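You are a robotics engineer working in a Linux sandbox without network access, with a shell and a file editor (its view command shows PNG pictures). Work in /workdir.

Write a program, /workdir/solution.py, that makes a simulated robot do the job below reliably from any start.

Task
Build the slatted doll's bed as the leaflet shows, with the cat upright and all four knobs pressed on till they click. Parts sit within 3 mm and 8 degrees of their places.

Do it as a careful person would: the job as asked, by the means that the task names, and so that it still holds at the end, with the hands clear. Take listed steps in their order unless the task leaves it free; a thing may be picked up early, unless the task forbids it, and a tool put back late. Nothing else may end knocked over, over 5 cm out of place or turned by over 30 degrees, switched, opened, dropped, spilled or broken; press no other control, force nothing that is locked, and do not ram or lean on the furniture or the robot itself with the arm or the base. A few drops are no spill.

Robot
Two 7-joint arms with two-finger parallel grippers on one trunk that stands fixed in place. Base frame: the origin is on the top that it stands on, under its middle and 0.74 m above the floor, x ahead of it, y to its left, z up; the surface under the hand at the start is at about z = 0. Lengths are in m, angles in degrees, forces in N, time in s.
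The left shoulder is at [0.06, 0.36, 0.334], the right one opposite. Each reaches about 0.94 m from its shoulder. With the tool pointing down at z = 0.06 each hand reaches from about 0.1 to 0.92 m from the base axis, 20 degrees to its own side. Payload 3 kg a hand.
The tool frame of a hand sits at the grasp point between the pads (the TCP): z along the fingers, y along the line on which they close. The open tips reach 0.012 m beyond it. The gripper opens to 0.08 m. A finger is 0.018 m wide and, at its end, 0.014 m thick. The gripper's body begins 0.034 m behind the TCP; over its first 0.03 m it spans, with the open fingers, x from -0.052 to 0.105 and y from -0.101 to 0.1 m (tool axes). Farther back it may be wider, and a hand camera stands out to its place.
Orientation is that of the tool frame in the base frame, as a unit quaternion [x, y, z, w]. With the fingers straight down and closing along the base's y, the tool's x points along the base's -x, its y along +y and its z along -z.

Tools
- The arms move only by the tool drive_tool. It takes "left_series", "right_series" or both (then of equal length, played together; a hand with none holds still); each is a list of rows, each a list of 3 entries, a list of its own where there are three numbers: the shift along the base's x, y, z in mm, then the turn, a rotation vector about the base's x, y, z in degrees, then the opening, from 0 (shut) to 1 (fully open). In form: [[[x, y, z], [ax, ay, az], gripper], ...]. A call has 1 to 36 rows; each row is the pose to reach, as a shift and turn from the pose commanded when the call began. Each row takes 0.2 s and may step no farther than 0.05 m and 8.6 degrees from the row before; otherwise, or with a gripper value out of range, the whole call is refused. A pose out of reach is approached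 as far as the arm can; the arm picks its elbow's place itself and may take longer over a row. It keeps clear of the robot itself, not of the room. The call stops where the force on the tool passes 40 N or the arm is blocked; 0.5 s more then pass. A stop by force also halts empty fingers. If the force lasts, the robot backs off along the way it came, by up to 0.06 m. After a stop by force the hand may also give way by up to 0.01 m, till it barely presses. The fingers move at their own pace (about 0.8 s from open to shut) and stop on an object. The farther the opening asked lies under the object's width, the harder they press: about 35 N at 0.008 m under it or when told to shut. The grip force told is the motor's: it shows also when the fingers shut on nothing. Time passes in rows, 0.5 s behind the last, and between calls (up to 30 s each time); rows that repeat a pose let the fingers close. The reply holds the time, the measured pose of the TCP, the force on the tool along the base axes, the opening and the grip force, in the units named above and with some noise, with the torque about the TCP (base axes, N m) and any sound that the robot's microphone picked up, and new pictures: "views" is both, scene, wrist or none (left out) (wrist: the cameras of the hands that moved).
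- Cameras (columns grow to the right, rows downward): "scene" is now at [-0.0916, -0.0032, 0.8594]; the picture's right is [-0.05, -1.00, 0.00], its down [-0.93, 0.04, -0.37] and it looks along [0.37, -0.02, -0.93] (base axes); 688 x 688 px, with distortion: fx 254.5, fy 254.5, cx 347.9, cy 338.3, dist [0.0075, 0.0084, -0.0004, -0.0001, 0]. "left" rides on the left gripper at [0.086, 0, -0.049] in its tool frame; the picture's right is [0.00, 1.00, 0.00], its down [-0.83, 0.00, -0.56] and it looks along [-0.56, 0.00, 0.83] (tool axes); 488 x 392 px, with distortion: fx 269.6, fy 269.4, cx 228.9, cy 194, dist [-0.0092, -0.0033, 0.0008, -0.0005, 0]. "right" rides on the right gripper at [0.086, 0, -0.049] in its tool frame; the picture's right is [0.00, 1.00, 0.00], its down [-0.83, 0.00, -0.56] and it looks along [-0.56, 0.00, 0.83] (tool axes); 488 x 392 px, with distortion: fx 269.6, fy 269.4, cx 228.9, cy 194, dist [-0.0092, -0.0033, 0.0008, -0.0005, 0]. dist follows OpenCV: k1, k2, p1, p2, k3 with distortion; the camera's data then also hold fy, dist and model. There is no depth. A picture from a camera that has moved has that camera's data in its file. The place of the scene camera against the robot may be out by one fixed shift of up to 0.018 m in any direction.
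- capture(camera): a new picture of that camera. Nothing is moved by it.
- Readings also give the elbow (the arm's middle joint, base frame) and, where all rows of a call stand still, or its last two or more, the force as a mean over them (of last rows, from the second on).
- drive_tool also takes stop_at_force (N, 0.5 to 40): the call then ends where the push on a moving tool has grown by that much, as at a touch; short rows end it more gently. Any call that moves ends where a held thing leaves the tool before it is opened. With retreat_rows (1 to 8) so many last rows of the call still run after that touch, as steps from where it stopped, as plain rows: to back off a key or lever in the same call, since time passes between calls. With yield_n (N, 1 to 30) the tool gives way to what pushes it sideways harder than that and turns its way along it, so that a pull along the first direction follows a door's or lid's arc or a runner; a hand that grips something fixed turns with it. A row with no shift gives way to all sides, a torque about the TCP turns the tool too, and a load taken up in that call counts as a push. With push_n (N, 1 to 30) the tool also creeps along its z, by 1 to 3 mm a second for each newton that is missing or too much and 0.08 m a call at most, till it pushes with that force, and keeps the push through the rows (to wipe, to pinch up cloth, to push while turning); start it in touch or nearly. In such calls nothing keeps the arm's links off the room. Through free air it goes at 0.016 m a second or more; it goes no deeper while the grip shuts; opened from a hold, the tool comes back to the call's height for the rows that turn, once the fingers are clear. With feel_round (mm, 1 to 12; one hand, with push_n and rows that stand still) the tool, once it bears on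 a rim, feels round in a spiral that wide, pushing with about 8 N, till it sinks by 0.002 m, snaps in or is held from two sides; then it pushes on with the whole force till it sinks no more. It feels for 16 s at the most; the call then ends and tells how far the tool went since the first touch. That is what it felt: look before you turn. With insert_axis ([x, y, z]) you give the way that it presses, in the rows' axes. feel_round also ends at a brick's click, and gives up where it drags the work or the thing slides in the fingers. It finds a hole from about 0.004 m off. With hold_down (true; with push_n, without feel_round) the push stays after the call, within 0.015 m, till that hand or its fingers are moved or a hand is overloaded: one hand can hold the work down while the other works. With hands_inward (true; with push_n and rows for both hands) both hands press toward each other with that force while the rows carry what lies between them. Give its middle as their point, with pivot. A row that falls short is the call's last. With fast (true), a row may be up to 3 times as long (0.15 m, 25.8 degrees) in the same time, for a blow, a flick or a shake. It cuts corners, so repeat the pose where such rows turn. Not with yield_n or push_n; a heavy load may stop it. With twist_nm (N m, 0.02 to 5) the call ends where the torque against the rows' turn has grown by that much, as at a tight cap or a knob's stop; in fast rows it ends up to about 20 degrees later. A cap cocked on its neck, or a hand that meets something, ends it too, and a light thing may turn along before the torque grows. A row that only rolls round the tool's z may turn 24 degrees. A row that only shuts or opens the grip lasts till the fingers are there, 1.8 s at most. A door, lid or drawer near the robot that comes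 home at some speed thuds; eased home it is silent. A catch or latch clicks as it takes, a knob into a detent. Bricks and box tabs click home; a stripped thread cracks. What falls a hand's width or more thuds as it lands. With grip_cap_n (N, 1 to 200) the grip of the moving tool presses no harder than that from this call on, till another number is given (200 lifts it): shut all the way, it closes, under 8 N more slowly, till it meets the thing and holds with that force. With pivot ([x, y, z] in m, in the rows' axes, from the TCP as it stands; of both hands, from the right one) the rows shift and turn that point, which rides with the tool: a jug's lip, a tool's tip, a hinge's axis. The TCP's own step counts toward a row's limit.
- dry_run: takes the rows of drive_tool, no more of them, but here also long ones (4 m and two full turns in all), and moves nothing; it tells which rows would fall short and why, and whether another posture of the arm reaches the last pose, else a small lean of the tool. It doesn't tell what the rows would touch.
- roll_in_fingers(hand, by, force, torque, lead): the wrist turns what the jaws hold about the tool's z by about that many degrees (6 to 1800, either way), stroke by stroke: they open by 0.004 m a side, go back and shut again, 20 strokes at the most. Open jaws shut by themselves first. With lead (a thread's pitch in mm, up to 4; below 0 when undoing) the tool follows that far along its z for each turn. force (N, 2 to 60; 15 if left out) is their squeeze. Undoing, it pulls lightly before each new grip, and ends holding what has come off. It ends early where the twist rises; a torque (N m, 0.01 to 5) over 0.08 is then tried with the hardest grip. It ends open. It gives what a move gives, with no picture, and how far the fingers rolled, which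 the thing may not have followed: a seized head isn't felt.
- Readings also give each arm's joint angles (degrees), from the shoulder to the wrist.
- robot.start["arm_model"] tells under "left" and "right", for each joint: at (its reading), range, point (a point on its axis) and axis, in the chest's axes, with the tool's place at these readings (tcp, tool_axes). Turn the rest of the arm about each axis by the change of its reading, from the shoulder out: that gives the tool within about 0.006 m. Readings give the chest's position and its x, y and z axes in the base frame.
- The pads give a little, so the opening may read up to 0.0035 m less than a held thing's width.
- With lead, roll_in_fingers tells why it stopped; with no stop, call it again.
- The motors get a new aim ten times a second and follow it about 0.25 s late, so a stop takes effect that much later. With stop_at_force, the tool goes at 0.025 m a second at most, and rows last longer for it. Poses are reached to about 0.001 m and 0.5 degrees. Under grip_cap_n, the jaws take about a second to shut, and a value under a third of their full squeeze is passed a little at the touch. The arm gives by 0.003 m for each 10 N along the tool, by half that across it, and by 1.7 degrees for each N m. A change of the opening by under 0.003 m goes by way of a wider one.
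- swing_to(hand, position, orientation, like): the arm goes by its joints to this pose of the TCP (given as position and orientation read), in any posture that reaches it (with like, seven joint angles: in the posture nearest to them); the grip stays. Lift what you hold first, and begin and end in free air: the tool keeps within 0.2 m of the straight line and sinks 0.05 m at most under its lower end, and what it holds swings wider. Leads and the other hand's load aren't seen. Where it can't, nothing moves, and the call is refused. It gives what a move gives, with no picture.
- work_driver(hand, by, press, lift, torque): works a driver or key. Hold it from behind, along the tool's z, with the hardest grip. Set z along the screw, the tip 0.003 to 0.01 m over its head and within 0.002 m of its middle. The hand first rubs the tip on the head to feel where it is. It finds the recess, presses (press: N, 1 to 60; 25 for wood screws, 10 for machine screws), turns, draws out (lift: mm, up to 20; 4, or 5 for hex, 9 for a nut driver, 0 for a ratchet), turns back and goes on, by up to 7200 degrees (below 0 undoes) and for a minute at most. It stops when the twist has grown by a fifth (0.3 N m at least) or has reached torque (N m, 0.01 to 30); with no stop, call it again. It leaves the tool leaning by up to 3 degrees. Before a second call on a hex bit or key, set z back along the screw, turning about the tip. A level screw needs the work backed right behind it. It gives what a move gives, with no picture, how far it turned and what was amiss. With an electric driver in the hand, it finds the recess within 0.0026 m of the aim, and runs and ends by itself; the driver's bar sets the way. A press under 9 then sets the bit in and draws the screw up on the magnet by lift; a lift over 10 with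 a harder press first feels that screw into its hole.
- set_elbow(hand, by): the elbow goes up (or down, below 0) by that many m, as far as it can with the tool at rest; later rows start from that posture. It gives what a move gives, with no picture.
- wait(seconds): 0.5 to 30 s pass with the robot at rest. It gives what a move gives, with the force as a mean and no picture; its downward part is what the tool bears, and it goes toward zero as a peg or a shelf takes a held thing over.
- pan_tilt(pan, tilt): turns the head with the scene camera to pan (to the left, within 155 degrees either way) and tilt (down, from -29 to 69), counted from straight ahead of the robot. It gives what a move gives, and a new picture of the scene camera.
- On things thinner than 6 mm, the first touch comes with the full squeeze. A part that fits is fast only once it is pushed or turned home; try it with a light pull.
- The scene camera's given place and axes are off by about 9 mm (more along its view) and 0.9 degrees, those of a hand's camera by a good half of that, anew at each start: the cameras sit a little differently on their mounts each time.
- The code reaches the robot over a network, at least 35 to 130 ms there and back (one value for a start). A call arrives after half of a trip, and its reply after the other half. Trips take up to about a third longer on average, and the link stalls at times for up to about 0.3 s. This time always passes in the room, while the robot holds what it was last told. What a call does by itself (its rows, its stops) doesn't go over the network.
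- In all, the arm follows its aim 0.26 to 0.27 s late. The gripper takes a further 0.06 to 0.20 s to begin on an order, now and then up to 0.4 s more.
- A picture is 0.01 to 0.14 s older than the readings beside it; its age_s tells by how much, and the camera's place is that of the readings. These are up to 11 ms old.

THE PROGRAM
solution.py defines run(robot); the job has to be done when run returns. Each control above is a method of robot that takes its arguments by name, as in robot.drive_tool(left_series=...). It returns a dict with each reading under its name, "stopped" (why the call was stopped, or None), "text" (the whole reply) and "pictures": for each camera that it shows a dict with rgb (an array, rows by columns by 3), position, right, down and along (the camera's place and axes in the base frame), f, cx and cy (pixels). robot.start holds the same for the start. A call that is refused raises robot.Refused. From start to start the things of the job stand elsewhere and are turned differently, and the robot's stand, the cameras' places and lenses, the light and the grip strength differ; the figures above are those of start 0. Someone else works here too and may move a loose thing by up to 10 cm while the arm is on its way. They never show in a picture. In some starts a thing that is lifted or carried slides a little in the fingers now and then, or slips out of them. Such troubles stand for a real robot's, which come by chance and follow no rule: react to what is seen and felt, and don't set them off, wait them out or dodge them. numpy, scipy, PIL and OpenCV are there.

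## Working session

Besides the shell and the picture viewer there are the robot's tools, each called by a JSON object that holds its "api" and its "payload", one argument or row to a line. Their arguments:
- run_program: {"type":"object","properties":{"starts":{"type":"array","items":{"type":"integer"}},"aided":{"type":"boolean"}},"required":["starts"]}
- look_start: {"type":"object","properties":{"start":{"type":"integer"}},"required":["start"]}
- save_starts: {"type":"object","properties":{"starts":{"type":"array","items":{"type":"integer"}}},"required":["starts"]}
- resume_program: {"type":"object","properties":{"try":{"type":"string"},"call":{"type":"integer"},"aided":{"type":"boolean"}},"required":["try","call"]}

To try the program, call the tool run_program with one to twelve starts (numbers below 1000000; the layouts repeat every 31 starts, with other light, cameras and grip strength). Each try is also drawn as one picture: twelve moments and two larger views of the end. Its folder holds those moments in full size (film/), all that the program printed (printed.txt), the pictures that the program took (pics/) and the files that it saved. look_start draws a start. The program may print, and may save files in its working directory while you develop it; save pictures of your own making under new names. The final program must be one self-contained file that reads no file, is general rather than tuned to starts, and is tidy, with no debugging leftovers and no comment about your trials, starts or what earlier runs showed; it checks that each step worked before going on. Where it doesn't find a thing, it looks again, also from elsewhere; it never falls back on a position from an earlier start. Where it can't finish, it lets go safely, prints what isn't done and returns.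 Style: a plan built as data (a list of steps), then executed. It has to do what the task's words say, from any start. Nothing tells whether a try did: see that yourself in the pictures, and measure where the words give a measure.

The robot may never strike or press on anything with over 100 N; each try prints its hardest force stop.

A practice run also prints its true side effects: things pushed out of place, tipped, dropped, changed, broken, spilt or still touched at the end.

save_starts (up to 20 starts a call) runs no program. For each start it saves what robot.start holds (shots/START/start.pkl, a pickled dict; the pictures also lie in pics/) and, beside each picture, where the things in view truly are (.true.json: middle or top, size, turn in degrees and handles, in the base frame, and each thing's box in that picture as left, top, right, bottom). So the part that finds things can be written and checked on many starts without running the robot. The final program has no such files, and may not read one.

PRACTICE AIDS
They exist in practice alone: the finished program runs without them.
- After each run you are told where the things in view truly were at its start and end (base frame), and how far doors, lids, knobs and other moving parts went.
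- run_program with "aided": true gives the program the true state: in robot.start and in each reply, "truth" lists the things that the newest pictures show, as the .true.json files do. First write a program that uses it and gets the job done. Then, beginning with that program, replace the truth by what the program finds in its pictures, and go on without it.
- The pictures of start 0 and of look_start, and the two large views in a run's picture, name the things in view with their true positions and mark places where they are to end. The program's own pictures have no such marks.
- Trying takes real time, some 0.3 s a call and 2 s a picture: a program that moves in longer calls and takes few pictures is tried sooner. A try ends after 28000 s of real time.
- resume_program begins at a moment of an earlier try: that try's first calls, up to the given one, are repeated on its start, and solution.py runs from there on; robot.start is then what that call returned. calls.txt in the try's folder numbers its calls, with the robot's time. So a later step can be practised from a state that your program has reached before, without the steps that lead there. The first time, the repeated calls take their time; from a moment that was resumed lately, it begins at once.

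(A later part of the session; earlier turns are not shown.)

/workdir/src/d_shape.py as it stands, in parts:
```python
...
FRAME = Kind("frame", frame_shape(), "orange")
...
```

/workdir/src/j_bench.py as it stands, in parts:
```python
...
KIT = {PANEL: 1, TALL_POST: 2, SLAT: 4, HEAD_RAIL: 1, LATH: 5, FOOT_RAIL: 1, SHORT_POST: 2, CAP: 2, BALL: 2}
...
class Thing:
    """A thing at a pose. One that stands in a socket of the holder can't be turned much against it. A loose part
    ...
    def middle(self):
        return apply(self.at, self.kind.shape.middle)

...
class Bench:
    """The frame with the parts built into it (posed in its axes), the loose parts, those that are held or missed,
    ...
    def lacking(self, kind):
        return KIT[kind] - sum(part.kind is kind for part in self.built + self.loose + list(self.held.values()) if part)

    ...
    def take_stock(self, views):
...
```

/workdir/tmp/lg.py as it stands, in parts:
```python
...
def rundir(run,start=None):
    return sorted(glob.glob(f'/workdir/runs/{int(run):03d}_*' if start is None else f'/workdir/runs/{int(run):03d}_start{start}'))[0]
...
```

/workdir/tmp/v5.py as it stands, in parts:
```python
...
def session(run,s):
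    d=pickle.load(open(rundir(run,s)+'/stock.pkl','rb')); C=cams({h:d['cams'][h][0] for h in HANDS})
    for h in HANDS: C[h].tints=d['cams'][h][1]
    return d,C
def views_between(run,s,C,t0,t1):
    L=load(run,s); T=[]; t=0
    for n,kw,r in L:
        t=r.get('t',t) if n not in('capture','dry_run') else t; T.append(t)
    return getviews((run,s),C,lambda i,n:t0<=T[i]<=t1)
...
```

```bash
cd /workdir; cat src/i_find.py; cat tmp/v5.py tmp/q5.py tmp/r7.py tmp/r1.py tmp/dev_log.py
```

```text
# ---------------------------------------------------------------- finding things in pictures

CELL = 0.0025
WHOLE_TABLE = np.array([[-0.1, -0.85], [0.75, 1.1]])
LIKELY, SURE = 0.42, 0.62
UNEXPECTED, EXPECTED = 0.3, 0.55
FREE_SPREAD = (0.004, 0.004, 0.004, 0.08, 0.08, 0.08)


def overhead(views, paint, height, region, blockers):
    """A map of a level: how much of the paint the pictures show at each cell, and how many of them show the cell."""
    xs, ys = (np.arange(low, high, CELL) for low, high in region.T)
    votes, count = np.zeros((2, len(xs), len(ys)), np.float32)
    corners = np.stack(np.meshgrid(region[0, 0] + CELL * (np.arange(len(xs) // 4 + 1) * 4 + 1.5),
                                   region[0, 1] + CELL * (np.arange(len(ys) // 4 + 1) * 4 + 1.5), height,
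                                   indexing="ij"), -1)[:, :, 0]
    for view in views:
        pixels = cv2.resize(np.float32(view.project(corners)), None, fx=4, fy=4)[:len(xs), :len(ys)]
        shown = cv2.remap(view.uncovered(blockers), pixels, None, cv2.INTER_LINEAR)
        votes += shown * sample(likeness(view.colours, paint), pixels)
        count += shown
    return votes, count


def footprint(shape, at):
    """A mask of the cells that a shape covers from above, about its middle."""
    size = int(shape.radius / CELL) + 5
    mask = np.zeros((2 * size + 1,) * 2, np.uint8)
    pieces = shape.hulls or np.split(shape.corners, len(shape.boxes))
    for piece in pieces:
        cells = ((piece - shape.middle) @ at[:2, :3].T / CELL + size)[:, ::-1]
        cv2.fillConvexPoly(mask, cv2.convexHull((cells * 16).astype(np.int32)), 1, shift=4)
    return mask


def proposals(views, kind, rest, region, blockers, most):
    """The poses, in one way of resting, at which patches of the kind's paint have its outline: a list for each."""
    middle = apply(rest, kind.shape.middle)
    votes, count = overhead(views, kind.paint, middle[2] + 0.2 * (middle[2] - rest_height(kind, rest)), region, blockers)
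    share = votes / (count + 0.6)
    lever = np.linalg.norm((apply(rest, kind.shape.corners) - middle)[:, :2], axis=1).max()
    period = 360 / kind.alike if abs(rest[2, 2]) > 0.9 else 360
    yaws = np.arange(0, period, min(30.0, np.degrees(0.011 / lever)))
    best, best_yaw = np.zeros((2,) + share.shape, np.float32)
    for yaw in yaws:
        mask = footprint(kind.shape, turn("z", yaw) @ rest)
        inner = cv2.erode(mask, np.ones((2, 2))) if mask.sum() > 60 else mask
        ring = cv2.dilate(mask, np.ones((7, 7))) - cv2.dilate(mask, np.ones((3, 3)))
        match = cv2.filter2D(share, -1, np.float32(inner / inner.sum() - 0.8 * ring / ring.sum()))
        best_yaw[match > best] = yaw
        best = np.maximum(best, match)
    cells = np.argwhere((best == ndimage.maximum_filter(best, 9)) & (best > max(0.15, 0.25 * best.max())))
    cells = sorted(cells, key=lambda cell: -best[tuple(cell)])[:most]
    flips = (0, 180) if period > 180 else (0,)
    return [[shift(*region[0] + CELL * cell) @ turn("z", best_yaw[tuple(cell)] + flip) @ shift(*-middle[:2]) @ rest
             for flip in flips] for cell in cells]


def rest_height(kind, at):
    return apply(at, np.concatenate(kind.shape.hulls or [kind.shape.corners]))[:, 2].min()


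def laid_flat(kind, at):
    """The pose in which a part comes to lie on the table once nothing props it up."""
    axis = at[:3, np.abs(at[2, :3]).argmax()]
    levelling = Rotation.align_vectors([UP], [axis * np.sign(axis[2])])[0].as_matrix()
    at = pose(apply(at, kind.shape.middle), levelling @ at[:3, :3]) @ shift(*-kind.shape.middle)
    return shift(z=-rest_height(kind, at)) @ at


def paint_share(views, kind, at, blockers):
    """How much of a thing that the pictures can show has its paint, and how many pictures' worth they show."""
    cores = kind.shape.cores
    sizes = cores.half.prod(1)
    random = np.random.default_rng(0)
    which = random.choice(len(cores), 60, p=sizes / sizes.sum())
    points = apply(at, cores.where[which, :3, 3] + random.uniform(-1, 1, (60, 3)) * np.maximum(cores.half[which] - 0.002, 0))
    shares = [np.zeros(0)]
    for view in views:
        pixels = view.project(points)
        shown = view.inside(pixels) & ~hidden(points, view.camera[:3, 3], view.body + blockers)
        shares.append(likeness(sample(view.colours, pixels[None])[0], kind.paint)[shown])
    shares = np.concatenate(shares)
    return float(shares.sum() / (len(shares) + 3)), len(shares) / len(points)


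def best_views(views, kind, at, blockers, most=4):
    """The pictures that show most of a thing's edges, for its size in them."""
    worth = [len(visible_edges(view, kind.shape, at, blockers, 4.0)[0]) for view in views]
    return [views[k] for k in np.argsort(worth)[::-1][:most] if worth[k] >= 4]


def borne_out(views, kind, at, blockers, agreement, trust):
    """How well pictures bear out a thing's pose (0 to 1), by its fitted edges, its outline and its paint. Glare and
    shade hide the paint, so for a thing that is expected there, a greater share (trust) is granted without it."""
    painted, shown = paint_share(views, kind, at, blockers)
    outline = search(views, kind.shape, at, blockers, 0.0)[1]
    print('   ', kind.name, at[:3, 3].round(3), round(at[2, 2], 2), 'agree %.2f outline %.2f paint %.2f shown %.1f' % (agreement, outline, painted, shown)) if VERBOSE > 1 else 0  #DEV
    return (agreement + outline) / 2 * min(1.0, trust + painted) * min(1.0, 0.65 + shown / 4)


def follow(views, kind, at, blockers, reach, turn_reach, trust=UNEXPECTED):
    """Fixes a resting thing that is about at a pose. Gives its pose and how well the pictures bear it out (0 to 1)."""
    views = best_views(views, kind, at, blockers)
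    if not views:
        return at, 0.0
    turns = turn_reach > 0 and (kind.alike < ROUND or abs(at[2, 2]) < 0.9)
    at = search(views, kind.shape, at, blockers, reach, turn_reach * turns)[0]
    spread = np.multiply(LEVEL_SPREAD, [1, 1, max(turns, 1e-3)])
    values, _, agreement = fit(lambda v: [(view, view.camera, kind.shape, on_level(at, v), blockers) for view in views], spread)
    return on_level(at, values), borne_out(views, kind, on_level(at, values), blockers, agreement, trust)


def follow_freely(views, kind, at, blockers, spread=FREE_SPREAD, trust=UNEXPECTED):
    """The same for a thing that may also be higher, lower or tilted."""
    def placed(values):
        return at @ shift(*kind.shape.middle) @ twist(values) @ shift(*-kind.shape.middle)

    values, _, agreement = fit(lambda v: [(view, view.camera, kind.shape, placed(v), blockers) for view in views],
                               spread, (6.0, 4.0, 2.5, 1.5))
    return placed(values), borne_out(views, kind, placed(values), blockers, agreement, trust)


def follow_leaning(views, kind, at, blockers):
    """The same for a part that leans in a socket."""
    views = best_views(views, kind, at, blockers, 5)
    for first in (2, 1, 2) if views else ():
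        plane = at @ pose((0, 0, 0.006), np.roll(np.eye(3), -first, 1))
        at = search(views, kind.shape, at, blockers, 0.002, 14.0, 0.001, plane=plane)[0]
    return follow_freely(views, kind, at, blockers) if views else (at, 0.0)


def track_frame(views, at, blockers):
    """The frame's pose from close by, where it was last seen or a few millimetres off; and how sure that is."""
    def fitted(start, reaches):
        values, _, agreement = fit(lambda v: [(view, view.camera, FRAME.shape, on_level(start, v), blockers)
                                              for view in views], [0.002, 0.002, 0.005], reaches)
        return on_level(start, values), agreement

    found = fitted(at, (4.0, 2.5, 1.5))
    if found[1] < 0.8:
        slid = search(views, FRAME.shape, at, blockers, 0.009, 4.0)[0]
        found = max(found, fitted(slid, (3.0, 2.0, 1.5)), key=lambda item: item[1])
    return found


def find(views, kind, blockers, region=WHOLE_TABLE, wanted=1, least=LIKELY):
    """The poses of things of a kind, as (score, pose), the likeliest first. It searches till so many are sure."""
    found = []
    for rest in kind.rests:
        for guesses in proposals(views, kind, rest, region, blockers, wanted + 4):
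            for guess in guesses:
                lever = np.linalg.norm(np.ptp(apply(guess, kind.shape.corners)[:, :2], axis=0)) / 2
                at, score = follow(views, kind, guess, blockers, 0.006, min(45.0, np.degrees(0.014 / lever)))
                found = distinct(kind, found + [(score, at)])
            if sum(score > SURE for score, _ in found) >= wanted:
                return found[:wanted]
    return [(score, at) for score, at in found if score > least]


def painted_points(views, paint, region, blockers, same_paint):
    """Points in space that the pictures show in a paint for which no known thing accounts, and how surely."""
    lines = [np.arange(low, high, 0.004) for low, high in (*region.T, (0.003, 0.14))]
    points = np.stack(np.meshgrid(*lines), -1).reshape(-1, len(lines[2]), 3).astype(np.float32)
    votes = []
    for view in views:
        pixels, painted = view.project(points), likeness(view.colours, paint)
        against = (1 - painted) * (0.6 + 1.4 * likeness(view.colours, "table"))
        vote = sample(np.float32(painted * view.uncovered(same_paint) - against), pixels)
        votes.append((vote * view.inside(pixels)).ravel().astype(np.float32))
    keep = np.maximum(votes, 0).sum(0) > 1.5
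    points = points.reshape(-1, 3)[keep]
    merit = sum(vote[keep] * ~hidden(points, view.camera[:3, 3], view.body + blockers) for view, vote in zip(views, votes))
    return points[merit > 1.5], merit[merit > 1.5]


def streaks(points, merit, length, most=3):
    """The middles and directions of the straight streaks, of about this length, that hold most of the points."""
    random, found = np.random.default_rng(0), []
    while len(found) < most and len(points) > 15:
        best = np.zeros(len(points))
        for a, b in points[random.integers(len(points), size=(300, 2))]:
            along = (points - (a + b) / 2) @ unit(b - a)
            aside = np.linalg.norm(points - (a + b) / 2 - np.outer(along, unit(b - a)), axis=1)
            weights = merit * np.exp(-(aside / 0.014) ** 4) * (np.abs(along) < 0.6 * length)
            best = weights if weights.sum() > best.sum() else best
        middle = np.average(points, 0, best)
        way = np.linalg.eigh(np.cov(points.T, aweights=best))[1][:, 2]
        found.append((middle + way * np.percentile((points[best > 0.5] - middle) @ way, (1, 99)).mean(), way))
        points, merit = points[best < 0.01], merit[best < 0.01]
    return found


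def find_tumbled(views, kind, blockers, same_paint, region):
    """The likeliest pose of a part that may lie on other things or lean against them, as (score, pose)."""
    shape, found = kind.shape, [(0.0, None)]
    sizes = np.ptp(shape.corners, axis=0)
    for middle, way in streaks(*painted_points(views, kind.paint, region, blockers, same_paint), sizes.max()):
        across = unit(np.cross(UP, way) + 1e-6)
        streak = np.array([way, across, np.cross(way, across)]).T
        for rest, flip in itertools.product(kind.rests, (0, 180)):
            long = rest[:3, shape.long_axis]
            at = turn("z", flip - np.degrees(np.arctan2(long[1], long[0]))) @ pose(axes=rest[:3, :3]) @ shift(*-shape.middle)
            is_long = sizes.max() > 0.06 and abs(long[2]) < 0.5
            at = pose(middle, streak if is_long else np.eye(3)) @ at
            some = best_views(views, kind, at, blockers, 5)
            if some and not (flip and kind.alike == 2 and rest[2, 2] > 0.9):
                turns = (30, 6, 6, 15) if is_long else (0, 6, 90, 0)
                for first, reach, turn_reach in zip((1, 2, 0, 1), (0.012, 0.012, 0.016, 0.004), turns):
                    plane = pose(apply(at, shape.middle), np.roll(streak if is_long else np.eye(3), -first, 1))
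                    at = search(some, shape, at, blockers, reach, turn_reach, plane=plane)[0]
                at, score = follow_freely(some, kind, at, blockers)
                height, gap = rest_height(kind, at), gaps(shape.cores.moved(at), blockers).min()
                deepest = 0.0135 if at[2, 2] > 0.95 and kind in SOCKETS else 0.0075
                if height > -0.003 and gap > -deepest and min(height, gap) < 0.006:
                    found.append((score, at))
        if max(score for score, _ in found) > SURE:
            break
    return max(found, key=lambda item: item[0])


def ears_on_top(views, at, blockers):
    """How much more the panel's faces darken where the cat's ears belong than at the same spots upside down."""
    spots = np.array([[[(0, side * y, 34 + level * z) for y in ys for z in (14, 17, 20) for side in (-1, 1)]
                       for ys in ((10, 12, 14), (24, 27, 30))] for level in (1, -1)]) * MM
    votes, weights = [0.0], [1e-6]
    for view in views:
        eye = apply(inverse(at), view.camera[:3, 3]) - PANEL.shape.middle
        points = apply(at, spots.reshape(-1, 3) + (0.003 * np.sign(eye[0]), 0, 0))
        pixels = view.project(points)
        shown = (view.inside(pixels) & ~hidden(points, view.camera[:3, 3], view.body + blockers)).reshape(2, 2, -1)
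        if shown.mean(2).min() > 0.3:
            light = (sample(view.colours, pixels[None])[0, :, 2].reshape(2, 2, -1) * shown).sum(2) / shown.sum(2)
            votes.append(light[0, 1] - light[0, 0] - light[1, 1] + light[1, 0])
            weights.append(eye[0] ** 2 / (eye @ eye) ** 2)
    return float(np.average(votes, weights=weights))


def right_way_up(views, kind, at, blockers):
    """A part's pose where its outline doesn't tell which end is its top. The panel's is at the cat's ears."""
    note("  ears %.2f" % ears_on_top(views, at, blockers), end="") if kind is PANEL else 0  #DEV
    is_over = ears_on_top(views, at, blockers) < 0 if kind is PANEL else kind in (LATH, SLAT) and at[2, 2] < -0.3
    return at @ kind.shape.upturned if is_over else at


def distinct(kind, found):
    """The surest first, and none that takes the room of a surer one."""
    kept, cores = [], kind.shape.cores
    for score, at in sorted(found, key=lambda item: -item[0]):
        if all(gaps(cores.moved(at), cores.moved(other)).min() > -0.002 for _, other in kept):
            kept.append((score, at))
    return kept


def find_leaflets(views):
    """The leaflets that stand along the far side of the table."""
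    def best(at, *reaches):
        some = best_views(views, LEAFLET, at, Boxes(), 4)
        return search(some, LEAFLET.shape, at, Boxes(), *reaches, doubt=100) if some else (at, 0.0)

    def apart_from(found, distance):
        kept = []
        for at, score in sorted(found, key=lambda item: -item[1]):
            if all(np.abs(at[:2, 3] - other[:2, 3]).max() > distance for other, _ in kept):
                kept.append((at, score))
        return kept

    rough = [best(shift(x, y), 0.055, 5.0, 0.007) for x in (0.47, 0.56, 0.65) for y in np.arange(-0.9, 1.0, 0.1)]
    exact = [best(at, 0.014, 2.0, 0.002) for at, _ in apart_from(rough, 0.015)[:12]]
    print('leaflets', [(at[:2, 3].round(3).tolist(), round(score, 2)) for at, score in apart_from(exact, 0.015)[:6]]) if VERBOSE else 0  #DEV
    return [at for at, score in apart_from(exact, 0.4) if score > 0.25]


def find_clutter(views, known):
    """Boxes over whatever else lies on the table: low ones over narrow patches, tall ones over wide patches."""
    region = np.array([[0.0, WHOLE_TABLE[0, 1]], [0.7, WHOLE_TABLE[1, 1]]])
    votes, count = overhead(views, "table", 0.015, region, known.grown(0.002))
    mask = cv2.morphologyEx(np.uint8((votes < 0.25 * count) & (count > 0.9)), cv2.MORPH_OPEN, np.ones((3, 3)))
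    labels, count = ndimage.label(mask)
    inset = ndimage.distance_transform_edt(mask) * CELL
    patches, boxes = [np.argwhere(labels == k + 1) for k in range(count)], Boxes()
    while patches:
        cells = patches.pop()
        middle, size, angle = cv2.minAreaRect(np.float32(cells))
        if len(cells) < 0.7 * size[0] * size[1] and min(size) * CELL > 0.03:
            along = cells[:, np.ptp(cells, axis=0).argmax()]
            patches += [cells[along <= along.mean()], cells[along > along.mean()]]
            continue
        height = 0.17 if inset[tuple(cells.T)].max() > 0.025 else 0.032
        at = shift(*region[0] + CELL * np.array(middle), height / 2) @ turn("z", angle)
        is_shadow = gaps(Boxes(at, (0, 0, height / 2)), known)[0] < 0.018 and min(size) * CELL < 0.025
        if not is_shadow:
            boxes += Boxes(at, ((size[0] + 1) * CELL / 2, (size[1] + 1) * CELL / 2, height / 2))
    return boxes
from vis import *
import copy
def session(run,s):
    d=pickle.load(open(rundir(run,s)+'/stock.pkl','rb')); C=cams({h:d['cams'][h][0] for h in HANDS})
    for h in HANDS: C[h].tints=d['cams'][h][1]
    return d,C
def views_between(run,s,C,t0,t1):
    L=load(run,s); T=[]; t=0
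    for n,kw,r in L:
        t=r.get('t',t) if n not in('capture','dry_run') else t; T.append(t)
    return getviews((run,s),C,lambda i,n:t0<=T[i]<=t1)
def crops(V,p,size=44,sc=4):
    ims=[]
    for v in V:
        u=v.project(np.array([p]))[0]
        if v.inside(u[None],5)[0]:
            im=cv2.getRectSubPix(v.rgb,(size,size),tuple(map(float,u)))
            ims.append(cv2.resize(im[...,::-1],None,fx=sc,fy=sc,interpolation=cv2.INTER_CUBIC))
    return ims
if __name__=='__main__':
    d,C=session(36,205); V=views_between(36,205,C,783,812); print(len(V))
    ims=crops(V,(0.16,-0.068,0.012),50); cv2.imwrite('o.png',np.hstack(ims[:7]))
from p6 import *
import re,os
for r in sys.argv[1:]:
    run,s=map(int,re.findall(r'(\d+)_start(\d+)',r)[0])
    try:
        t1=float(open(rundir(run,s)+'/log.txt').readline().split()[-1]); d,C=session(run,s)
    except Exception as e: continue
    V=views_between(run,s,C,0,t1+.01)
    B=Bench(); B.frame=Thing(FRAME,d['frame']); B.holder=Thing(HOLDER,d['holder']); B.leaflets=[Thing(LEAFLET,a) for a in d['leaflets']]; B.foreign=Boxes()
    B.loose=[Thing(K[n],a,True) for n,a in d['loose'] if K[n] in SOCKETS]
    line=f'{run}/{s} L{s%31}'
    for kind in KIT:
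        if kind in SOCKETS: continue
        f=find(V,kind,B.known(),wanted=KIT[kind]+1,least=0); real=f[:KIT[kind]]
        B.loose+=[Thing(kind,a) for _,a in real]
        dist=lambda a:np.linalg.norm(a[:2,3]-B.frame.at[:2,3])
        line+=f' | {kind.name[:4]} {min(x for x,_ in real):.2f} d{max(dist(a) for _,a in real):.2f}'+(f' g{f[-1][0]:.2f}@{dist(f[-1][1]):.2f}' if len(f)>KIT[kind] and f[-1][0]>.3 else '')
    cl=find_clutter(V,B.known()); P=joined(p.boxes for p in B.loose); g=gaps(cl,P)
    line+=f' || n{len(cl)} '+' '.join(str((cl.half[k]*2e3).round().astype(int).tolist()) for k in np.nonzero(g<=0)[0])
    print(line,flush=True)


np.set_printoptions(suppress=True, linewidth=200)
def dump(b):
    import pickle
    B = b.bench
    pickle.dump(dict(frame=B.frame.at, holder=B.holder and B.holder.at, leaflets=[l.at for l in B.leaflets], loose=[(p.kind.name, p.at) for p in B.loose], clutter=((B.clutter+B.foreign).where, (B.clutter+B.foreign).half), cams={h: (c.mount_error, c.tints) for h, c in b.rig.cameras.items()}), open('stock.pkl', 'wb'))

import os, pickle
_S = int(os.getcwd().split('start')[-1].split('/')[0])
_SETS = [(SLAT, CAP), (PANEL, LATH), (TALL_POST, FOOT_RAIL), (SLAT, BALL), (PANEL, SHORT_POST), (SLAT, HEAD_RAIL),
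         (TALL_POST, LATH), (SLAT, SHORT_POST), (PANEL, BALL), (SLAT, LATH), (TALL_POST, CAP), (SLAT, FOOT_RAIL)]
_KINDS = _SETS[(_S // 31) % 12]
_go = Builder.go_above
_rnd = dict(r=np.random.default_rng(_S), done=set(), seen={}, n=0)
def _go_above(self, stance):
    hand, r = stance.hand, _rnd['r']
    held = self.held[hand]
    if held and held.kind in _KINDS and held.kind not in _rnd['done']:
        n = _rnd['seen'][held.kind] = _rnd['seen'].get(held.kind, 0) + 1
        if r.uniform() < 1 / max(1, KIT[held.kind] + 1 - n):
            _rnd['done'].add(held.kind)
            self.park(OTHER[hand])
            way = [self.rig.joints(hand)] + self.arm(hand).way(self.rig.joints(hand), stance.above, self.random)
            P = link_poses(hand, np.array(way))[:, 6, :3, 3]
            d = np.append(0, np.linalg.norm(np.diff(P, axis=0), axis=1).cumsum()); u = r.uniform(0.005, 0.12 if held.kind in SOCKETS else 0.5) * d[-1]
            k = np.searchsorted(d, u)
            for q in way[1:k]: self.rig.swing(hand, q)
            self.rig.swing(hand, way[k - 1] + (u - d[k - 1]) / (d[k] - d[k - 1]) * (way[k] - way[k - 1]))
            self.rig.set_jaws(hand, 0.06)
            note(" LETGO", end="")
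            raise Dropped(hand)
    _go(self, stance)
Builder.go_above = _go_above
_choose = Builder.choose
def _choose_saving(self, steps):
    B = self.bench
    if _rnd['done']:
        _rnd['n'] += 1
        pickle.dump(dict(t=self.rig.reading['t'], step=len(PLAN) - len(steps), frame=B.frame.at, holder=B.holder and B.holder.at, home=B.holder_home, leaflets=[l.at for l in B.leaflets], loose=[(p.kind.name, p.at, p.in_holder) for p in B.loose], built=[(p.kind.name, p.at) for p in B.built], clutter=(B.clutter.where, B.clutter.half), foreign=(B.foreign.where, B.foreign.half)), open('bench%04d.pkl' % self.rig.reading['t'], 'wb'))
    return _choose(self, steps)
Builder.choose = _choose_saving


np.set_printoptions(suppress=True, linewidth=200)
def dump(b):
    import pickle
    B = b.bench
    pickle.dump(dict(frame=B.frame.at, holder=B.holder and B.holder.at, leaflets=[l.at for l in B.leaflets], loose=[(p.kind.name, p.at) for p in B.loose], clutter=((B.clutter+B.foreign).where, (B.clutter+B.foreign).half), cams={h: (c.mount_error, c.tints) for h, c in b.rig.cameras.items()}), open('stock.pkl', 'wb'))


# ---- dev logging
import pickle as _pickle, time as _time
class _Log:
    def __init__(self, robot):
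        self._r = robot; self.start = robot.start; self.Refused = robot.Refused
        self._f = open('log.pkl', 'wb'); self._n = 0
        _pickle.dump(('start', {}, robot.start), self._f); self._f.flush()
    def __getattr__(self, name):
        fn = getattr(self._r, name)
        def call(**kw):
            try:
                out = fn(**kw)
            except self.Refused as e:
                _pickle.dump((name, kw, {'refused': str(e)}), self._f); self._f.flush()
                raise
            self._n += 1
            _pickle.dump((name, kw, out), self._f); self._f.flush()
            return out
        return call
_run = run
def run(robot):
    return _run(_Log(robot))
```

```bash
cd /workdir; cat tmp/q6a.txt tmp/q6b.txt; cat tmp/vis.py | head -40; cat > tmp/q7.py <<'E'
from p6 import *
import re,os
for r in sys.argv[1:]:
    run,s=map(int,r.split('/'))
    t1=float(open(rundir(run,s)+'/log.txt').readline().split()[-1]); d,C=session(run,s)
    V=views_between(run,s,C,0,t1+.01)
    t=time.time()
    B=Bench(); B.frame=Thing(FRAME,d['frame']); B.take_stock(V)
    print(r,'L',s%31,round(time.time()-t),'lack',{k.name:B.lacking(k) for k in KIT if B.lacking(k)},'missed',[(p.kind.name,p.middle.round(3).tolist()) for p in B.missed],'clutter',len(B.clutter),'foreign',len(B.foreign),flush=True)
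E
cd tmp; timeout 500 python q7.py 38/16436 38/16404
```

```text
38/16638 press the ball knobs on at the head
     None None  92
37/15788 lay the laths in the frame
     short post (0.3, ('rest', array([ 0.39 , -0.2  ,  0.043]), array([0., 0., 1.])), ('right', 0), 0)  85
import sys; sys.path.insert(0,'/workdir/tmp')
from lg import *
import glob
exec(''.join(open(f).read() for f in sorted(glob.glob('/workdir/src/[a-y]_*.py'))))
ERR0={'left':np.array([.58,-1.27,-3.13,6.15,6.29,2.37])*1e-3,'right':np.array([3.28,2.08,-2.14,8.83,3.01,0])*1e-3,'scene':np.zeros(6)}
def cams(err=None):
    c={h:Camera() for h in HANDS}
    for h in HANDS:
        if err is not None: c[h].mount_error=err[h]
    return c
def rtool(r,h): return pose(r[h+'_position'],Rotation.from_quat(r[h+'_orientation']).as_matrix())
def getviews(run,C,only=None):
    V=[];last=None
    for i,(n,kw,r) in enumerate(load(run)):
        if 'left_position' in r: last=r
        if n!='capture' or (only is not None and not only(i,len(V))): continue
        for h,p in r.get('pictures',{}).items():
            if h=='scene': continue
            o=OTHER[h]; q=last[o+'_joint angles']
            body=MAST+PEDESTALS+arm_boxes(o,q)+hand_boxes(last[o+'_grip_width']).moved(rtool(last,o))+finger_boxes(last[h+'_grip_width']).moved(rtool(last,h))
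            v=View(p,C[h],rtool(last,h),body); v.name=h; v.rgb=p['rgb']; v.call=i; v.r=last; V.append(v)
    return V
def draw(v,items,sc=4,crop=True,pad=14,gain=1.0,size=None,rot=True,boxes=None):
    im=cv2.resize(np.clip(v.rgb[...,::-1]*gain,0,255).astype('u1'),None,fx=sc,fy=sc,interpolation=cv2.INTER_CUBIC); allp=[]
    for it in items:
        shape,at=it[:2]; bl=it[2] if len(it)>2 else Boxes()
        P,uv,n=visible_edges(v,shape,at,bl); allp.append(uv)
        for u in uv: cv2.circle(im,tuple(int(round(c*4)) for c in (u+0.5)*sc-0.5),4,(0,0,255),-1,cv2.LINE_AA,2)
    for w,h in (zip(boxes.where,boxes.half+boxes.skin[:,None]) if boxes is not None else ()):
        if (apply(inverse(v.camera),apply(w,CORNERS*h))[:,2]<0.02).any(): continue
        c=(v.project(apply(w,CORNERS*h))+0.5)*sc-0.5
        for i in range(8):
            for b in (1,2,4):
                if not i&b: cv2.line(im,tuple(int(a) for a in c[i]),tuple(int(a) for a in c[i|b]),(0,255,0),1,cv2.LINE_AA)
    if crop:
        allp=np.concatenate(allp)
        if len(allp)==0: return None
        lo=np.maximum(allp.min(0)-pad,0)*sc; hi=(allp.max(0)+pad)*sc
        im=im[int(lo[1]):int(hi[1]),int(lo[0]):int(hi[0])]
    if size: 
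38/16436 L 6 13 lack {'lath': 1} missed [('lath', [0.05, -0.208, 0.006])] clutter 23 foreign 0
38/16404 L 5 21 lack {'short post': 1} missed [('short post', [0.228, 0.292, 0.011])] clutter 28 foreign 0
```

```bash
cd /workdir; cat src/m_route.py src/m_meet.py
```

```text
# ---------------------------------------------------------------- which part goes where next, and by which hand

HOVER = 0.014
AT_REST, IN_SEAT = 0.004, 0.0015
HARD = 25.0
CANTS = (0, -4, 4, -8, 8)
DRAGS = {FRAME: (0.03, 0.06, 0.1, 0.15, 0.22), HOLDER: (0.02, 0.03, 0.041)}
PART_DRAGS = (0.012, 0.025, 0.05, 0.08, 0.12, 0.17)
HOLDER_LEEWAY = 0.042


class Move:
    """A part's way in one hand: from a stance at it to a stance at a seat, or at a resting place on the table.
    Without a target it is only taken up, and where it goes is planned afterwards. At a meeting it changes hands."""

    def __init__(self, cost, part, source, target=None, seat=None, place=None, meeting=None):
        self.cost, self.part, self.source, self.target, self.seat, self.place = cost, part, source, target, seat, place
        self.meeting = meeting


class Drag:
    """A thing's slide over the table: by a grip on a part that is stuck in it, or with the fingertips on its top."""

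    def __init__(self, cost, thing, offset, handle, stance):
        self.cost, self.thing, self.offset, self.handle, self.stance = cost, thing, offset, handle, stance


def cost_of(move):
    return move.cost if move else COST_LIMIT + 20


def relay_cost(part):
    """What it counts against a way that the part is put down on it. Thin parts hardly stand on their own."""
    return 25.0 if part.kind in (PANEL, SLAT) else 5.0


class Router:
    """Plans moves on the bench as it is at one moment, each for one arm while the other is parked."""

    def __init__(self, bench, banned):
        self.bench, self.banned, self.sites = bench, banned, {}

    def after(self, steps, *kept):
        """The router for the bench as it will be once these steps are done, but for some parts kept loose."""
        bench, kinds = copy.copy(self.bench), [step.kind for step in steps]
        bench.built = bench.built + [Thing(step.kind, seat) for step in steps for seat in self.bench.open_seats(step)]
        bench.loose = [part for part in bench.loose if part.kind not in kinds or part in kept]
        return Router(bench, self.banned)

    def site(self, key, hand, kind, at, rise, ease, left_out, grips, cants=(0,)):
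        if (key, hand, grips) not in self.sites:
            arm = Arm(hand, self.bench.obstacles(*left_out), parked_boxes(OTHER[hand]))
            self.sites[key, hand, grips] = Site(arm, kind, at, grips or grips_of(kind), rise, ease, self.banned[hand], cants)
        return self.sites[key, hand, grips]

    def at_rest(self, hand, part, *left_out, grips=None):
        can_roll = (part in self.bench.loose and grips is None and part.kind.alike < ROUND and part.kind is not PANEL
                    and abs(part.at[2, part.kind.shape.long_axis]) < 0.9)
        site = self.site(part, hand, part.kind, part.at, 0.04, AT_REST, (part,) + left_out, grips, CANTS if can_roll else (0,))
        if grips is None and part in self.bench.loose and self.bench.is_covered(part):
            site.costs[:] = np.inf
        return site

    def at_seat(self, hand, step, seat, grips=None):
        there = [part for part in self.bench.built if part.at is seat]
        return self.site(id(seat), hand, step.kind, self.bench.frame.at @ seat, step.joint.depth + HOVER, IN_SEAT, there, grips)

    def at_built(self, hand, part):
        return self.site(part, hand, part.kind, self.bench.frame.at @ part.at, 0.04, IN_SEAT, [part], None)

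    def hold_on(self, part):
        """The best stance for a grip on a part that is built in, or None."""
        found = [best_stances([self.at_built(hand, part)], COST_LIMIT) for hand in HANDS]
        stances = min(found, key=lambda item: item[0])[1]
        return stances and stances[0]

    def can_take(self, part):
        return any(best_stances([self.at_rest(hand, part)], COST_LIMIT / 2)[1] for hand in HANDS)

    def straight(self, step, part, seats, *left_out):
        """The cheapest move that takes a part straight to one of these seats, or None."""
        best = None
        for hand, seat in itertools.product(HANDS, seats):
            cost, stances = best_stances([self.at_rest(hand, part, *left_out), self.at_seat(hand, step, seat)],
                                         min(COST_LIMIT, cost_of(best)))
            best = Move(cost, part, *stances, seat) if stances else best
        return best

    def resting_places(self, part, kept_clear=Boxes(), most=10):
        """For each way a part can rest, poses on the table that have much room round them and lie well for both
        arms. The best come first."""
        kind, places = part.kind, []
        grid = np.array([shift(x, y) for x in np.arange(0.14, 0.58, 0.025) for y in np.arange(-0.6, 0.75, 0.025)])
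        around = self.bench.obstacles(part) + MAST + PEDESTALS + kept_clear
        tall = around[around.where[:, 2, 3] + around.half[:, 2] > 0.035].grown(0.025)
        for number, rest in enumerate(kind.rests):
            centred, found, kept = shift(*-apply(rest, kind.shape.middle)[:2]) @ rest, [], []
            for yaw in range(0, 360 // kind.alike if abs(rest[2, 2]) > 0.9 else 360, 45):
                poses = grid @ turn("z", yaw) @ centred
                room = room_at(poses, kind.shape.boxes, around + tall, 0.05)
                costs = np.linalg.norm(grid[:, :2, 3] - [0.36, 0], axis=1) - 10 * room + 0.25 * number
                found += list(zip(costs[room > 0.015], poses[room > 0.015]))
            for cost, at in sorted(found, key=lambda item: item[0]):
                if all(distance > 0.1 or angle > 30 for distance, angle in (apart(at, other) for _, other in kept)):
                    kept.append((cost, at))
                    if len(kept) == most:
                        break
            places += kept
        return [Thing(kind, at) for _, at in sorted(places, key=lambda item: item[0])]

    def relay(self, step, part, later, kept_clear=Boxes()):
        """The cheapest move of a part to a resting place from which, by that later router, it gets to a seat."""
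        hands = [hand for hand in HANDS if best_stances([self.at_rest(hand, part)], COST_LIMIT)[1]]
        moves = []
        for place in self.resting_places(part, kept_clear) if hands else ():
            for hand in hands:
                cost, stances = best_stances([self.at_rest(hand, part), self.at_rest(hand, place, part)], COST_LIMIT)
                onward = stances and later.straight(step, place, self.bench.open_seats(step), part)
                moves += [Move(cost + onward.cost, part, *stances, place=place)] if onward else []
            if len(moves) >= 4:
                break
        return min(moves, key=cost_of, default=None)

    def handover(self, step, part):
        """The cheapest move of a part to a seat by way of the other hand, which turns it the right way up; or None."""
        kind, pairs, best = part.kind, [], None
        for hand in HANDS:
            sources = varied(self.at_rest(hand, part))
            for seat in self.bench.open_seats(step) if sources else ():
                targets = varied(self.at_seat(OTHER[hand], step, seat))
                pairs += [(8 + 0.6 * a + 1.4 * b, source, target, seat) for a, source in sources for b, target in targets]
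        tries = ((*pair, inverse(pair[1].grip) @ alike @ pair[2].grip) for pair in sorted(pairs, key=lambda pair: pair[0])
                 for alike in kind.likenesses[::max(1, kind.alike // 4)])
        fitting = (item for item in tries if can_meet(item[1], item[2], item[4]))
        for cost, source, target, seat, relative in itertools.islice(fitting, 10):
            if cost < cost_of(best):
                effort, stances = meeting(self.bench.obstacles(part), self.banned, kind, source, target, relative)
                if cost + effort / 4 < cost_of(best):
                    best = Move(cost + effort / 4, part, source, target, seat, meeting=stances)
        return best

    def pluck(self, part):
        """The cheapest move that gets a part up from where it is at all, or None."""
        found = [best_stances([self.at_rest(hand, part, grips=rough_grips_of(part.kind))], COST_LIMIT) for hand in HANDS]
        extra = COST_LIMIT * self.bench.is_covered(part)
        return min((Move(cost + extra, part, *stances) for cost, stances in found if stances), key=cost_of, default=None)

    def prospect(self, step, part):
        """What it would cost to get a part into one of a step's seats, straight or by way of the table."""
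        seats = self.bench.open_seats(step)
        taking, seating = (min(best_stances([site], COST_LIMIT)[0] for site in sites) for sites in (
            [self.at_rest(hand, part) for hand in HANDS], [self.at_seat(hand, step, seat) for hand in HANDS for seat in seats]))
        if taking + seating > COST_LIMIT:
            return np.inf
        return min(cost_of(self.straight(step, part, seats)), taking + seating + 5 + relay_cost(part))

    def handles(self, thing):
        """What a thing can be dragged by, as (cost, part, stance), the cheapest first."""
        bench, found = self.bench, []
        for hand in HANDS:
            if thing is bench.frame:
                sites = [(part, self.at_built(hand, part)) for part in bench.built if part.kind is LATH]
            elif thing is bench.holder:
                sites = [(part, self.at_rest(hand, part)) for part in bench.loose if part.in_holder]
            else:
                is_low = apply(thing.at, thing.kind.shape.corners)[:, 2].max() < 0.04 and thing.kind is not BALL
                sites = [(thing, self.at_rest(hand, thing, grips=press_grips(thing)))] if is_low else []
            for part, site in sites:
                cost, stances = best_stances([site], COST_LIMIT / 2)
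                found += [(cost + 3 * (part.kind in (SLAT, PANEL)), part, stances[0])] if stances else []
        return sorted(found, key=lambda item: item[0])

    def drags(self, thing):
        """The drags of a thing, the shortest first, on which it and the arm keep clear of all else."""
        bench, handles = self.bench, self.handles(thing)
        riders = bench.riders(thing)
        others, load = bench.obstacles(*riders), bench.known(*(other for other in bench.things() if other not in riders))
        around = others + MAST + PEDESTALS + BULGES
        least = min(gaps(load, around).min() - 0.001, 0.004)
        for distance, angle in itertools.product(DRAGS.get(thing.kind, PART_DRAGS) if handles else (), range(0, 360, 20)):
            offset = apply(turn("z", angle), (distance, 0, 0))
            way = np.array([shift(*offset * share) for share in np.linspace(0, 1, int(distance / 0.01) + 2)])
            is_too_far = thing.kind is HOLDER and np.linalg.norm(thing.middle + offset - bench.holder_home) > HOLDER_LEEWAY
            if is_too_far or gaps(load.moved(way), around).min() < least:
                continue
            options = []
            for cost, handle, stance in handles:
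                arm = Arm(stance.hand, others, parked_boxes(OTHER[stance.hand]), stance.opening)
                things, body = arm.hand_room(way @ stance.tool)
                joints = arm.posture(stance.tool, stance.above, 40.0)[0]
                if (things.min() > min(things[0] - 0.001, 0.004) and body.min() > min(body[0] - 0.001, BODY_MARGIN)
                        and joints is not None and arm.column(stance.tool, joints, offset)):
                    lever = stance.tool[:3, 3] - thing.middle
                    cost += abs(np.cross(lever, unit(offset))[2]) / 0.01 + 2 * abs(stance.tool[:3, 0] @ unit(offset))
                    options.append(Drag(cost, thing, offset, handle, stance))
            if options:
                yield min(options, key=cost_of)

    def best_drag(self, steps, part, thing):
        """The drag of a thing that best opens a part's way into a seat of the last of the steps."""
        now, best = self.after(steps[:-1], part).prospect(steps[-1], part), None
        for drag in self.drags(thing):
            bench = self.bench.slid(drag.thing, drag.offset)
            there = bench.loose[self.bench.loose.index(part)]
            then = Router(bench, self.banned).after(steps[:-1], there).prospect(steps[-1], there)
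            drag.cost = then + drag.cost / 4 + 30 * np.linalg.norm(drag.offset)
            best = drag if then < now - 5 and drag.cost < cost_of(best) else best
            if cost_of(best) < 12:
                break
        return best

    def rescue(self, steps):
        """A move or a drag for the sake of a part for a later one of these steps, which would be shut in by then."""
        bench = self.bench
        for number, step in list(enumerate(steps))[1:]:
            for part in (part for part in bench.parts(step.kind) if not part.is_free):
                later, move = self.after(steps[:number]), None
                if part.kind is PANEL and part.in_holder:
                    if later.prospect(step, part) > COST_LIMIT / 2:
                        move = self.best_drag(steps[:number + 1], part, bench.holder)
                elif gaps(part.boxes, bench.frame.boxes, 0.2).min() < 0.13 and not later.can_take(part):
                    move = self.relay(step, part, later)
                    if not (move or later.pluck(part) or later.handles(part)):
                        move = self.pluck(part) or self.best_drag(steps[:number + 1], part, part)
                    if not move:
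                        continue
                if move:
                    return move
                part.is_free = True
        return None

    def way_out(self, step, move):
        """For a step whose next move is hard, or that has none: a drag that opens a better one, or else a part
        taken up anyhow to be put in a better place."""
        bench, parts = self.bench, self.bench.parts(step.kind)
        if not any(best_stances([self.at_seat(hand, step, seat)], COST_LIMIT / 2)[1]
                   for hand in HANDS for seat in bench.open_seats(step)):
            easiest = min(parts, key=lambda part: cost_of(self.pluck(part)))
            return min(move, self.best_drag([step], easiest, bench.frame), key=cost_of)
        move = move or min(map(self.pluck, parts), key=cost_of)
        for part in parts:
            things = [bench.holder, bench.frame] if part.in_holder else [part, bench.holder, bench.frame]
            for thing in filter(None, things):
                if cost_of(move) > COST_LIMIT / 2 and gaps(thing.boxes, part.boxes, 0.2).min() < 0.15:
                    move = min(move, self.best_drag([step], part, thing), key=cost_of)
        return move

    def make_room(self, step):
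        """For a step that other loose parts hinder: the move of one of them to a place out of the way, or None."""
        bare = copy.copy(self.bench)
        others = [part for part in bare.loose if part.kind is not step.kind and not part.in_holder and self.can_take(part)]
        bare.loose = [part for part in bare.loose if part not in others]
        move = Router(bare, self.banned).next_move(step) if others else None
        if cost_of(move) > COST_LIMIT:
            return None
        wanted = joined(part.boxes for part in bare.parts(step.kind)).grown(0.03)
        if isinstance(move, Drag):
            dragged = move.thing.boxes.grown(0.03 * (move.thing.kind in KIT)) + hand_boxes(0.03).moved(move.stance.tool)
            wanted += dragged.moved([shift(*move.offset * share) for share in np.linspace(0, 1, 5)])
        else:
            wanted += hand_boxes(move.source.opening).moved(move.source.tool)
        for part in sorted(others, key=lambda part: gaps(part.boxes, wanted).min()):
            own_step = next(other for other in PLAN if other.kind is part.kind)
            move = self.relay(own_step, part, self, wanted) if gaps(part.boxes, wanted).min() < 0.006 else None
            if move:
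                return move
        return None

    def next_move(self, step):
        """The next move for a step. Parts and seats that would be harder to get at later on come first."""
        parts, seats, full = self.bench.parts(step.kind), self.bench.open_seats(step), self.after([step])
        moves = [move for move in (self.straight(step, part, seats) for part in parts) if move]
        if len(seats) == len(parts) == 2 and moves:
            pairs = [(self.straight(step, parts[i], [seats[j]]), full.straight(step, parts[1 - i], [seats[1 - j]]))
                     for i in (0, 1) for j in (0, 1)]
            moves = [min((pair for pair in pairs if pair[0]), key=lambda pair: 1.1 * pair[0].cost + cost_of(pair[1]))[0]]
        elif len(seats) > 1 and moves:
            part = min(moves, key=lambda move: 1.2 * move.cost - cost_of(full.straight(step, move.part, seats))).part
            moves = [move for move in (self.straight(step, part, [seat]) for seat in seats) if move]
            moves = [min(moves, key=lambda move: move.cost - 0.8 * min(
                [COST_LIMIT] + [best_stances([full.at_seat(hand, step, move.seat)])[0] for hand in HANDS]))]
        if not moves or moves[0].cost > COST_LIMIT / 2:
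            for part in [move.part for move in moves] or parts:
                move = self.relay(step, part, self)
                moves += [Move(move.cost + relay_cost(part), part, move.source, move.target, place=move.place)] if move else []
        if min(map(cost_of, moves), default=np.inf) > COST_LIMIT / 2:
            moves += [self.handover(step, part) for part in parts if part.at[2, 2] < 0.9]
        move = min(moves, key=cost_of, default=None)
        move = move if cost_of(move) < HARD else self.way_out(step, move)
        return move if cost_of(move) < COST_LIMIT else self.make_room(step) or move

    def onward(self, hand, held, width, step):
        """The move for a part that is in the hand: to a seat of this step, if there is one, or else back into the
        holder or to the table."""
        grips, moves = Grips(inverse(held.at), width, 0.0), []
        for seat in self.bench.open_seats(step) if step else ():
            cost, stances = best_stances([self.at_seat(hand, step, seat, grips)], COST_LIMIT)
            moves += [Move(cost, held, None, stances[0], seat)] if stances else []
        if not moves and held.origin.in_holder and (held.kind is PANEL or not held.is_askew):
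            cost, stances = best_stances([self.at_rest(hand, held.origin, grips=grips)], COST_LIMIT)
            moves += [Move(cost, held, None, stances[0], place=held.origin)] if stances else []
        for place in () if moves else self.resting_places(held):
            rolls = [place.at @ held.kind.shape.rolled(cant) for cant in (0, -28, 28, -45, 45)]
            at = min(rolls, key=lambda at: np.abs((at @ held.kind.likenesses @ grips.tools[0])[:, 2, 1]).min().round(1))
            is_shaky = held.kind in (PANEL, SLAT) and at[2, 2] > 0.9
            for fall in (0, 0.005, 0.012):
                release = Thing(held.kind, shift(z=fall - rest_height(held.kind, at)) @ at)
                cost, stances = best_stances([self.at_rest(hand, release, grips=grips)], COST_LIMIT)
                if stances:
                    moves.append(Move(cost + len(moves) / 2 + fall / MM + 5 * is_shaky, held, None, stances[0], place=place))
                    break
        return min(moves, key=cost_of, default=None)


# ---------------------------------------------------------------- where two hands meet, to turn a part over

DRAWN_BACK = 0.09
MEETING_PLACES = np.array([shift(x, 0, z) @ turn("x", tilt) @ turn("y", swing) for x, z in ((0.4, 0.34), (0.48, 0.42))
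                           for tilt in (0, -25, 25) for swing in range(0, 360, 30)])


def varied(site, most=12):
    """The best stances at a site that differ clearly in their grips, as (cost, stance)."""
    tools, extra, found = site.grips.tools, np.zeros(len(site.grips.costs)), []
    while len(found) < most:
        cost, stances = best_stances([site], COST_LIMIT / 2, extra)
        if not stances:
            break
        grip = stances[0].grip
        is_near = np.linalg.norm(tools[:, :3, 3] - grip[:3, 3], axis=1) < 0.014
        extra[is_near & (tools[:, :3, 2] @ grip[:3, 2] > 0.8) & (np.abs(tools[:, :3, 1] @ grip[:3, 1]) > 0.8)] = np.inf
        found.append((cost, stances[0]))
    return found


def can_meet(one, two, relative):
    """Whether two hands keep clear of each other, shut or open, as either comes up to the part or draws back."""
    backs = np.array([shift(z=back) for back in (0, 0.015, 0.035, 0.06)])
    sweep = np.concatenate([backs @ relative, relative @ np.linalg.inv(backs)])
    tips = [finger_boxes(stance.width) + finger_boxes(stance.width + 2 * FINGER_GAPS[0]) for stance in (one, two)]
    palm = (PALM + WRIST).grown(0.007)
    return room_at(sweep, tips[1] + palm, tips[0] + palm).min() > 0.002


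def meeting(obstacles, banned, kind, one, two, relative):
    """The easiest stances in free air for two hands with the grips of these stances, the second at a pose in the
    axes of the first; and their strain."""
    own = {one.hand: np.eye(4), two.hand: relative}
    across = unit(own["right"][:3, 2] - own["left"][:3, 2])
    ahead = unit(np.cross(own["right"][:3, 2] + own["left"][:3, 2] + (0.001, 0, 0), across))
    poses = MEETING_PLACES @ pose(axes=[ahead, across, np.cross(ahead, across)]) @ shift(*-relative[:3, 3] / 2)
    costs = np.array([sum(strain(postures(hand, at @ own[hand], 6.0)).min(initial=np.inf) for hand in HANDS) for at in poses])
    for k in np.argsort(costs)[:min(10, (costs < COST_LIMIT).sum())]:
        other, stances = parked_boxes(two.hand), []
        for stance in (one, two):
            tool, opening = poses[k] @ own[stance.hand], min(0.08, stance.width + 2 * FINGER_GAPS[0])
            arm = Arm(stance.hand, obstacles, other, opening, kind.shape.boxes.moved(inverse(stance.grip)))
            joints = arm.posture(tool, limit=22.0)[0]
            column = None if joints is None else arm.column(tool, joints, -DRAWN_BACK * tool[:3, 2])
            if column is None or arm.hand_room(tool)[0][0] < 0.025 or is_banned(tool, banned[stance.hand]):
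                break
            stances.append(Stance(stance.hand, tool @ inverse(stance.grip), tool, stance.grip, stance.width, 0.0,
                                  opening, column[-1], DRAWN_BACK))
            other = arm_boxes(stance.hand, joints)
        if len(stances) == 2:
            return costs[k], stances
    return np.inf, None
```

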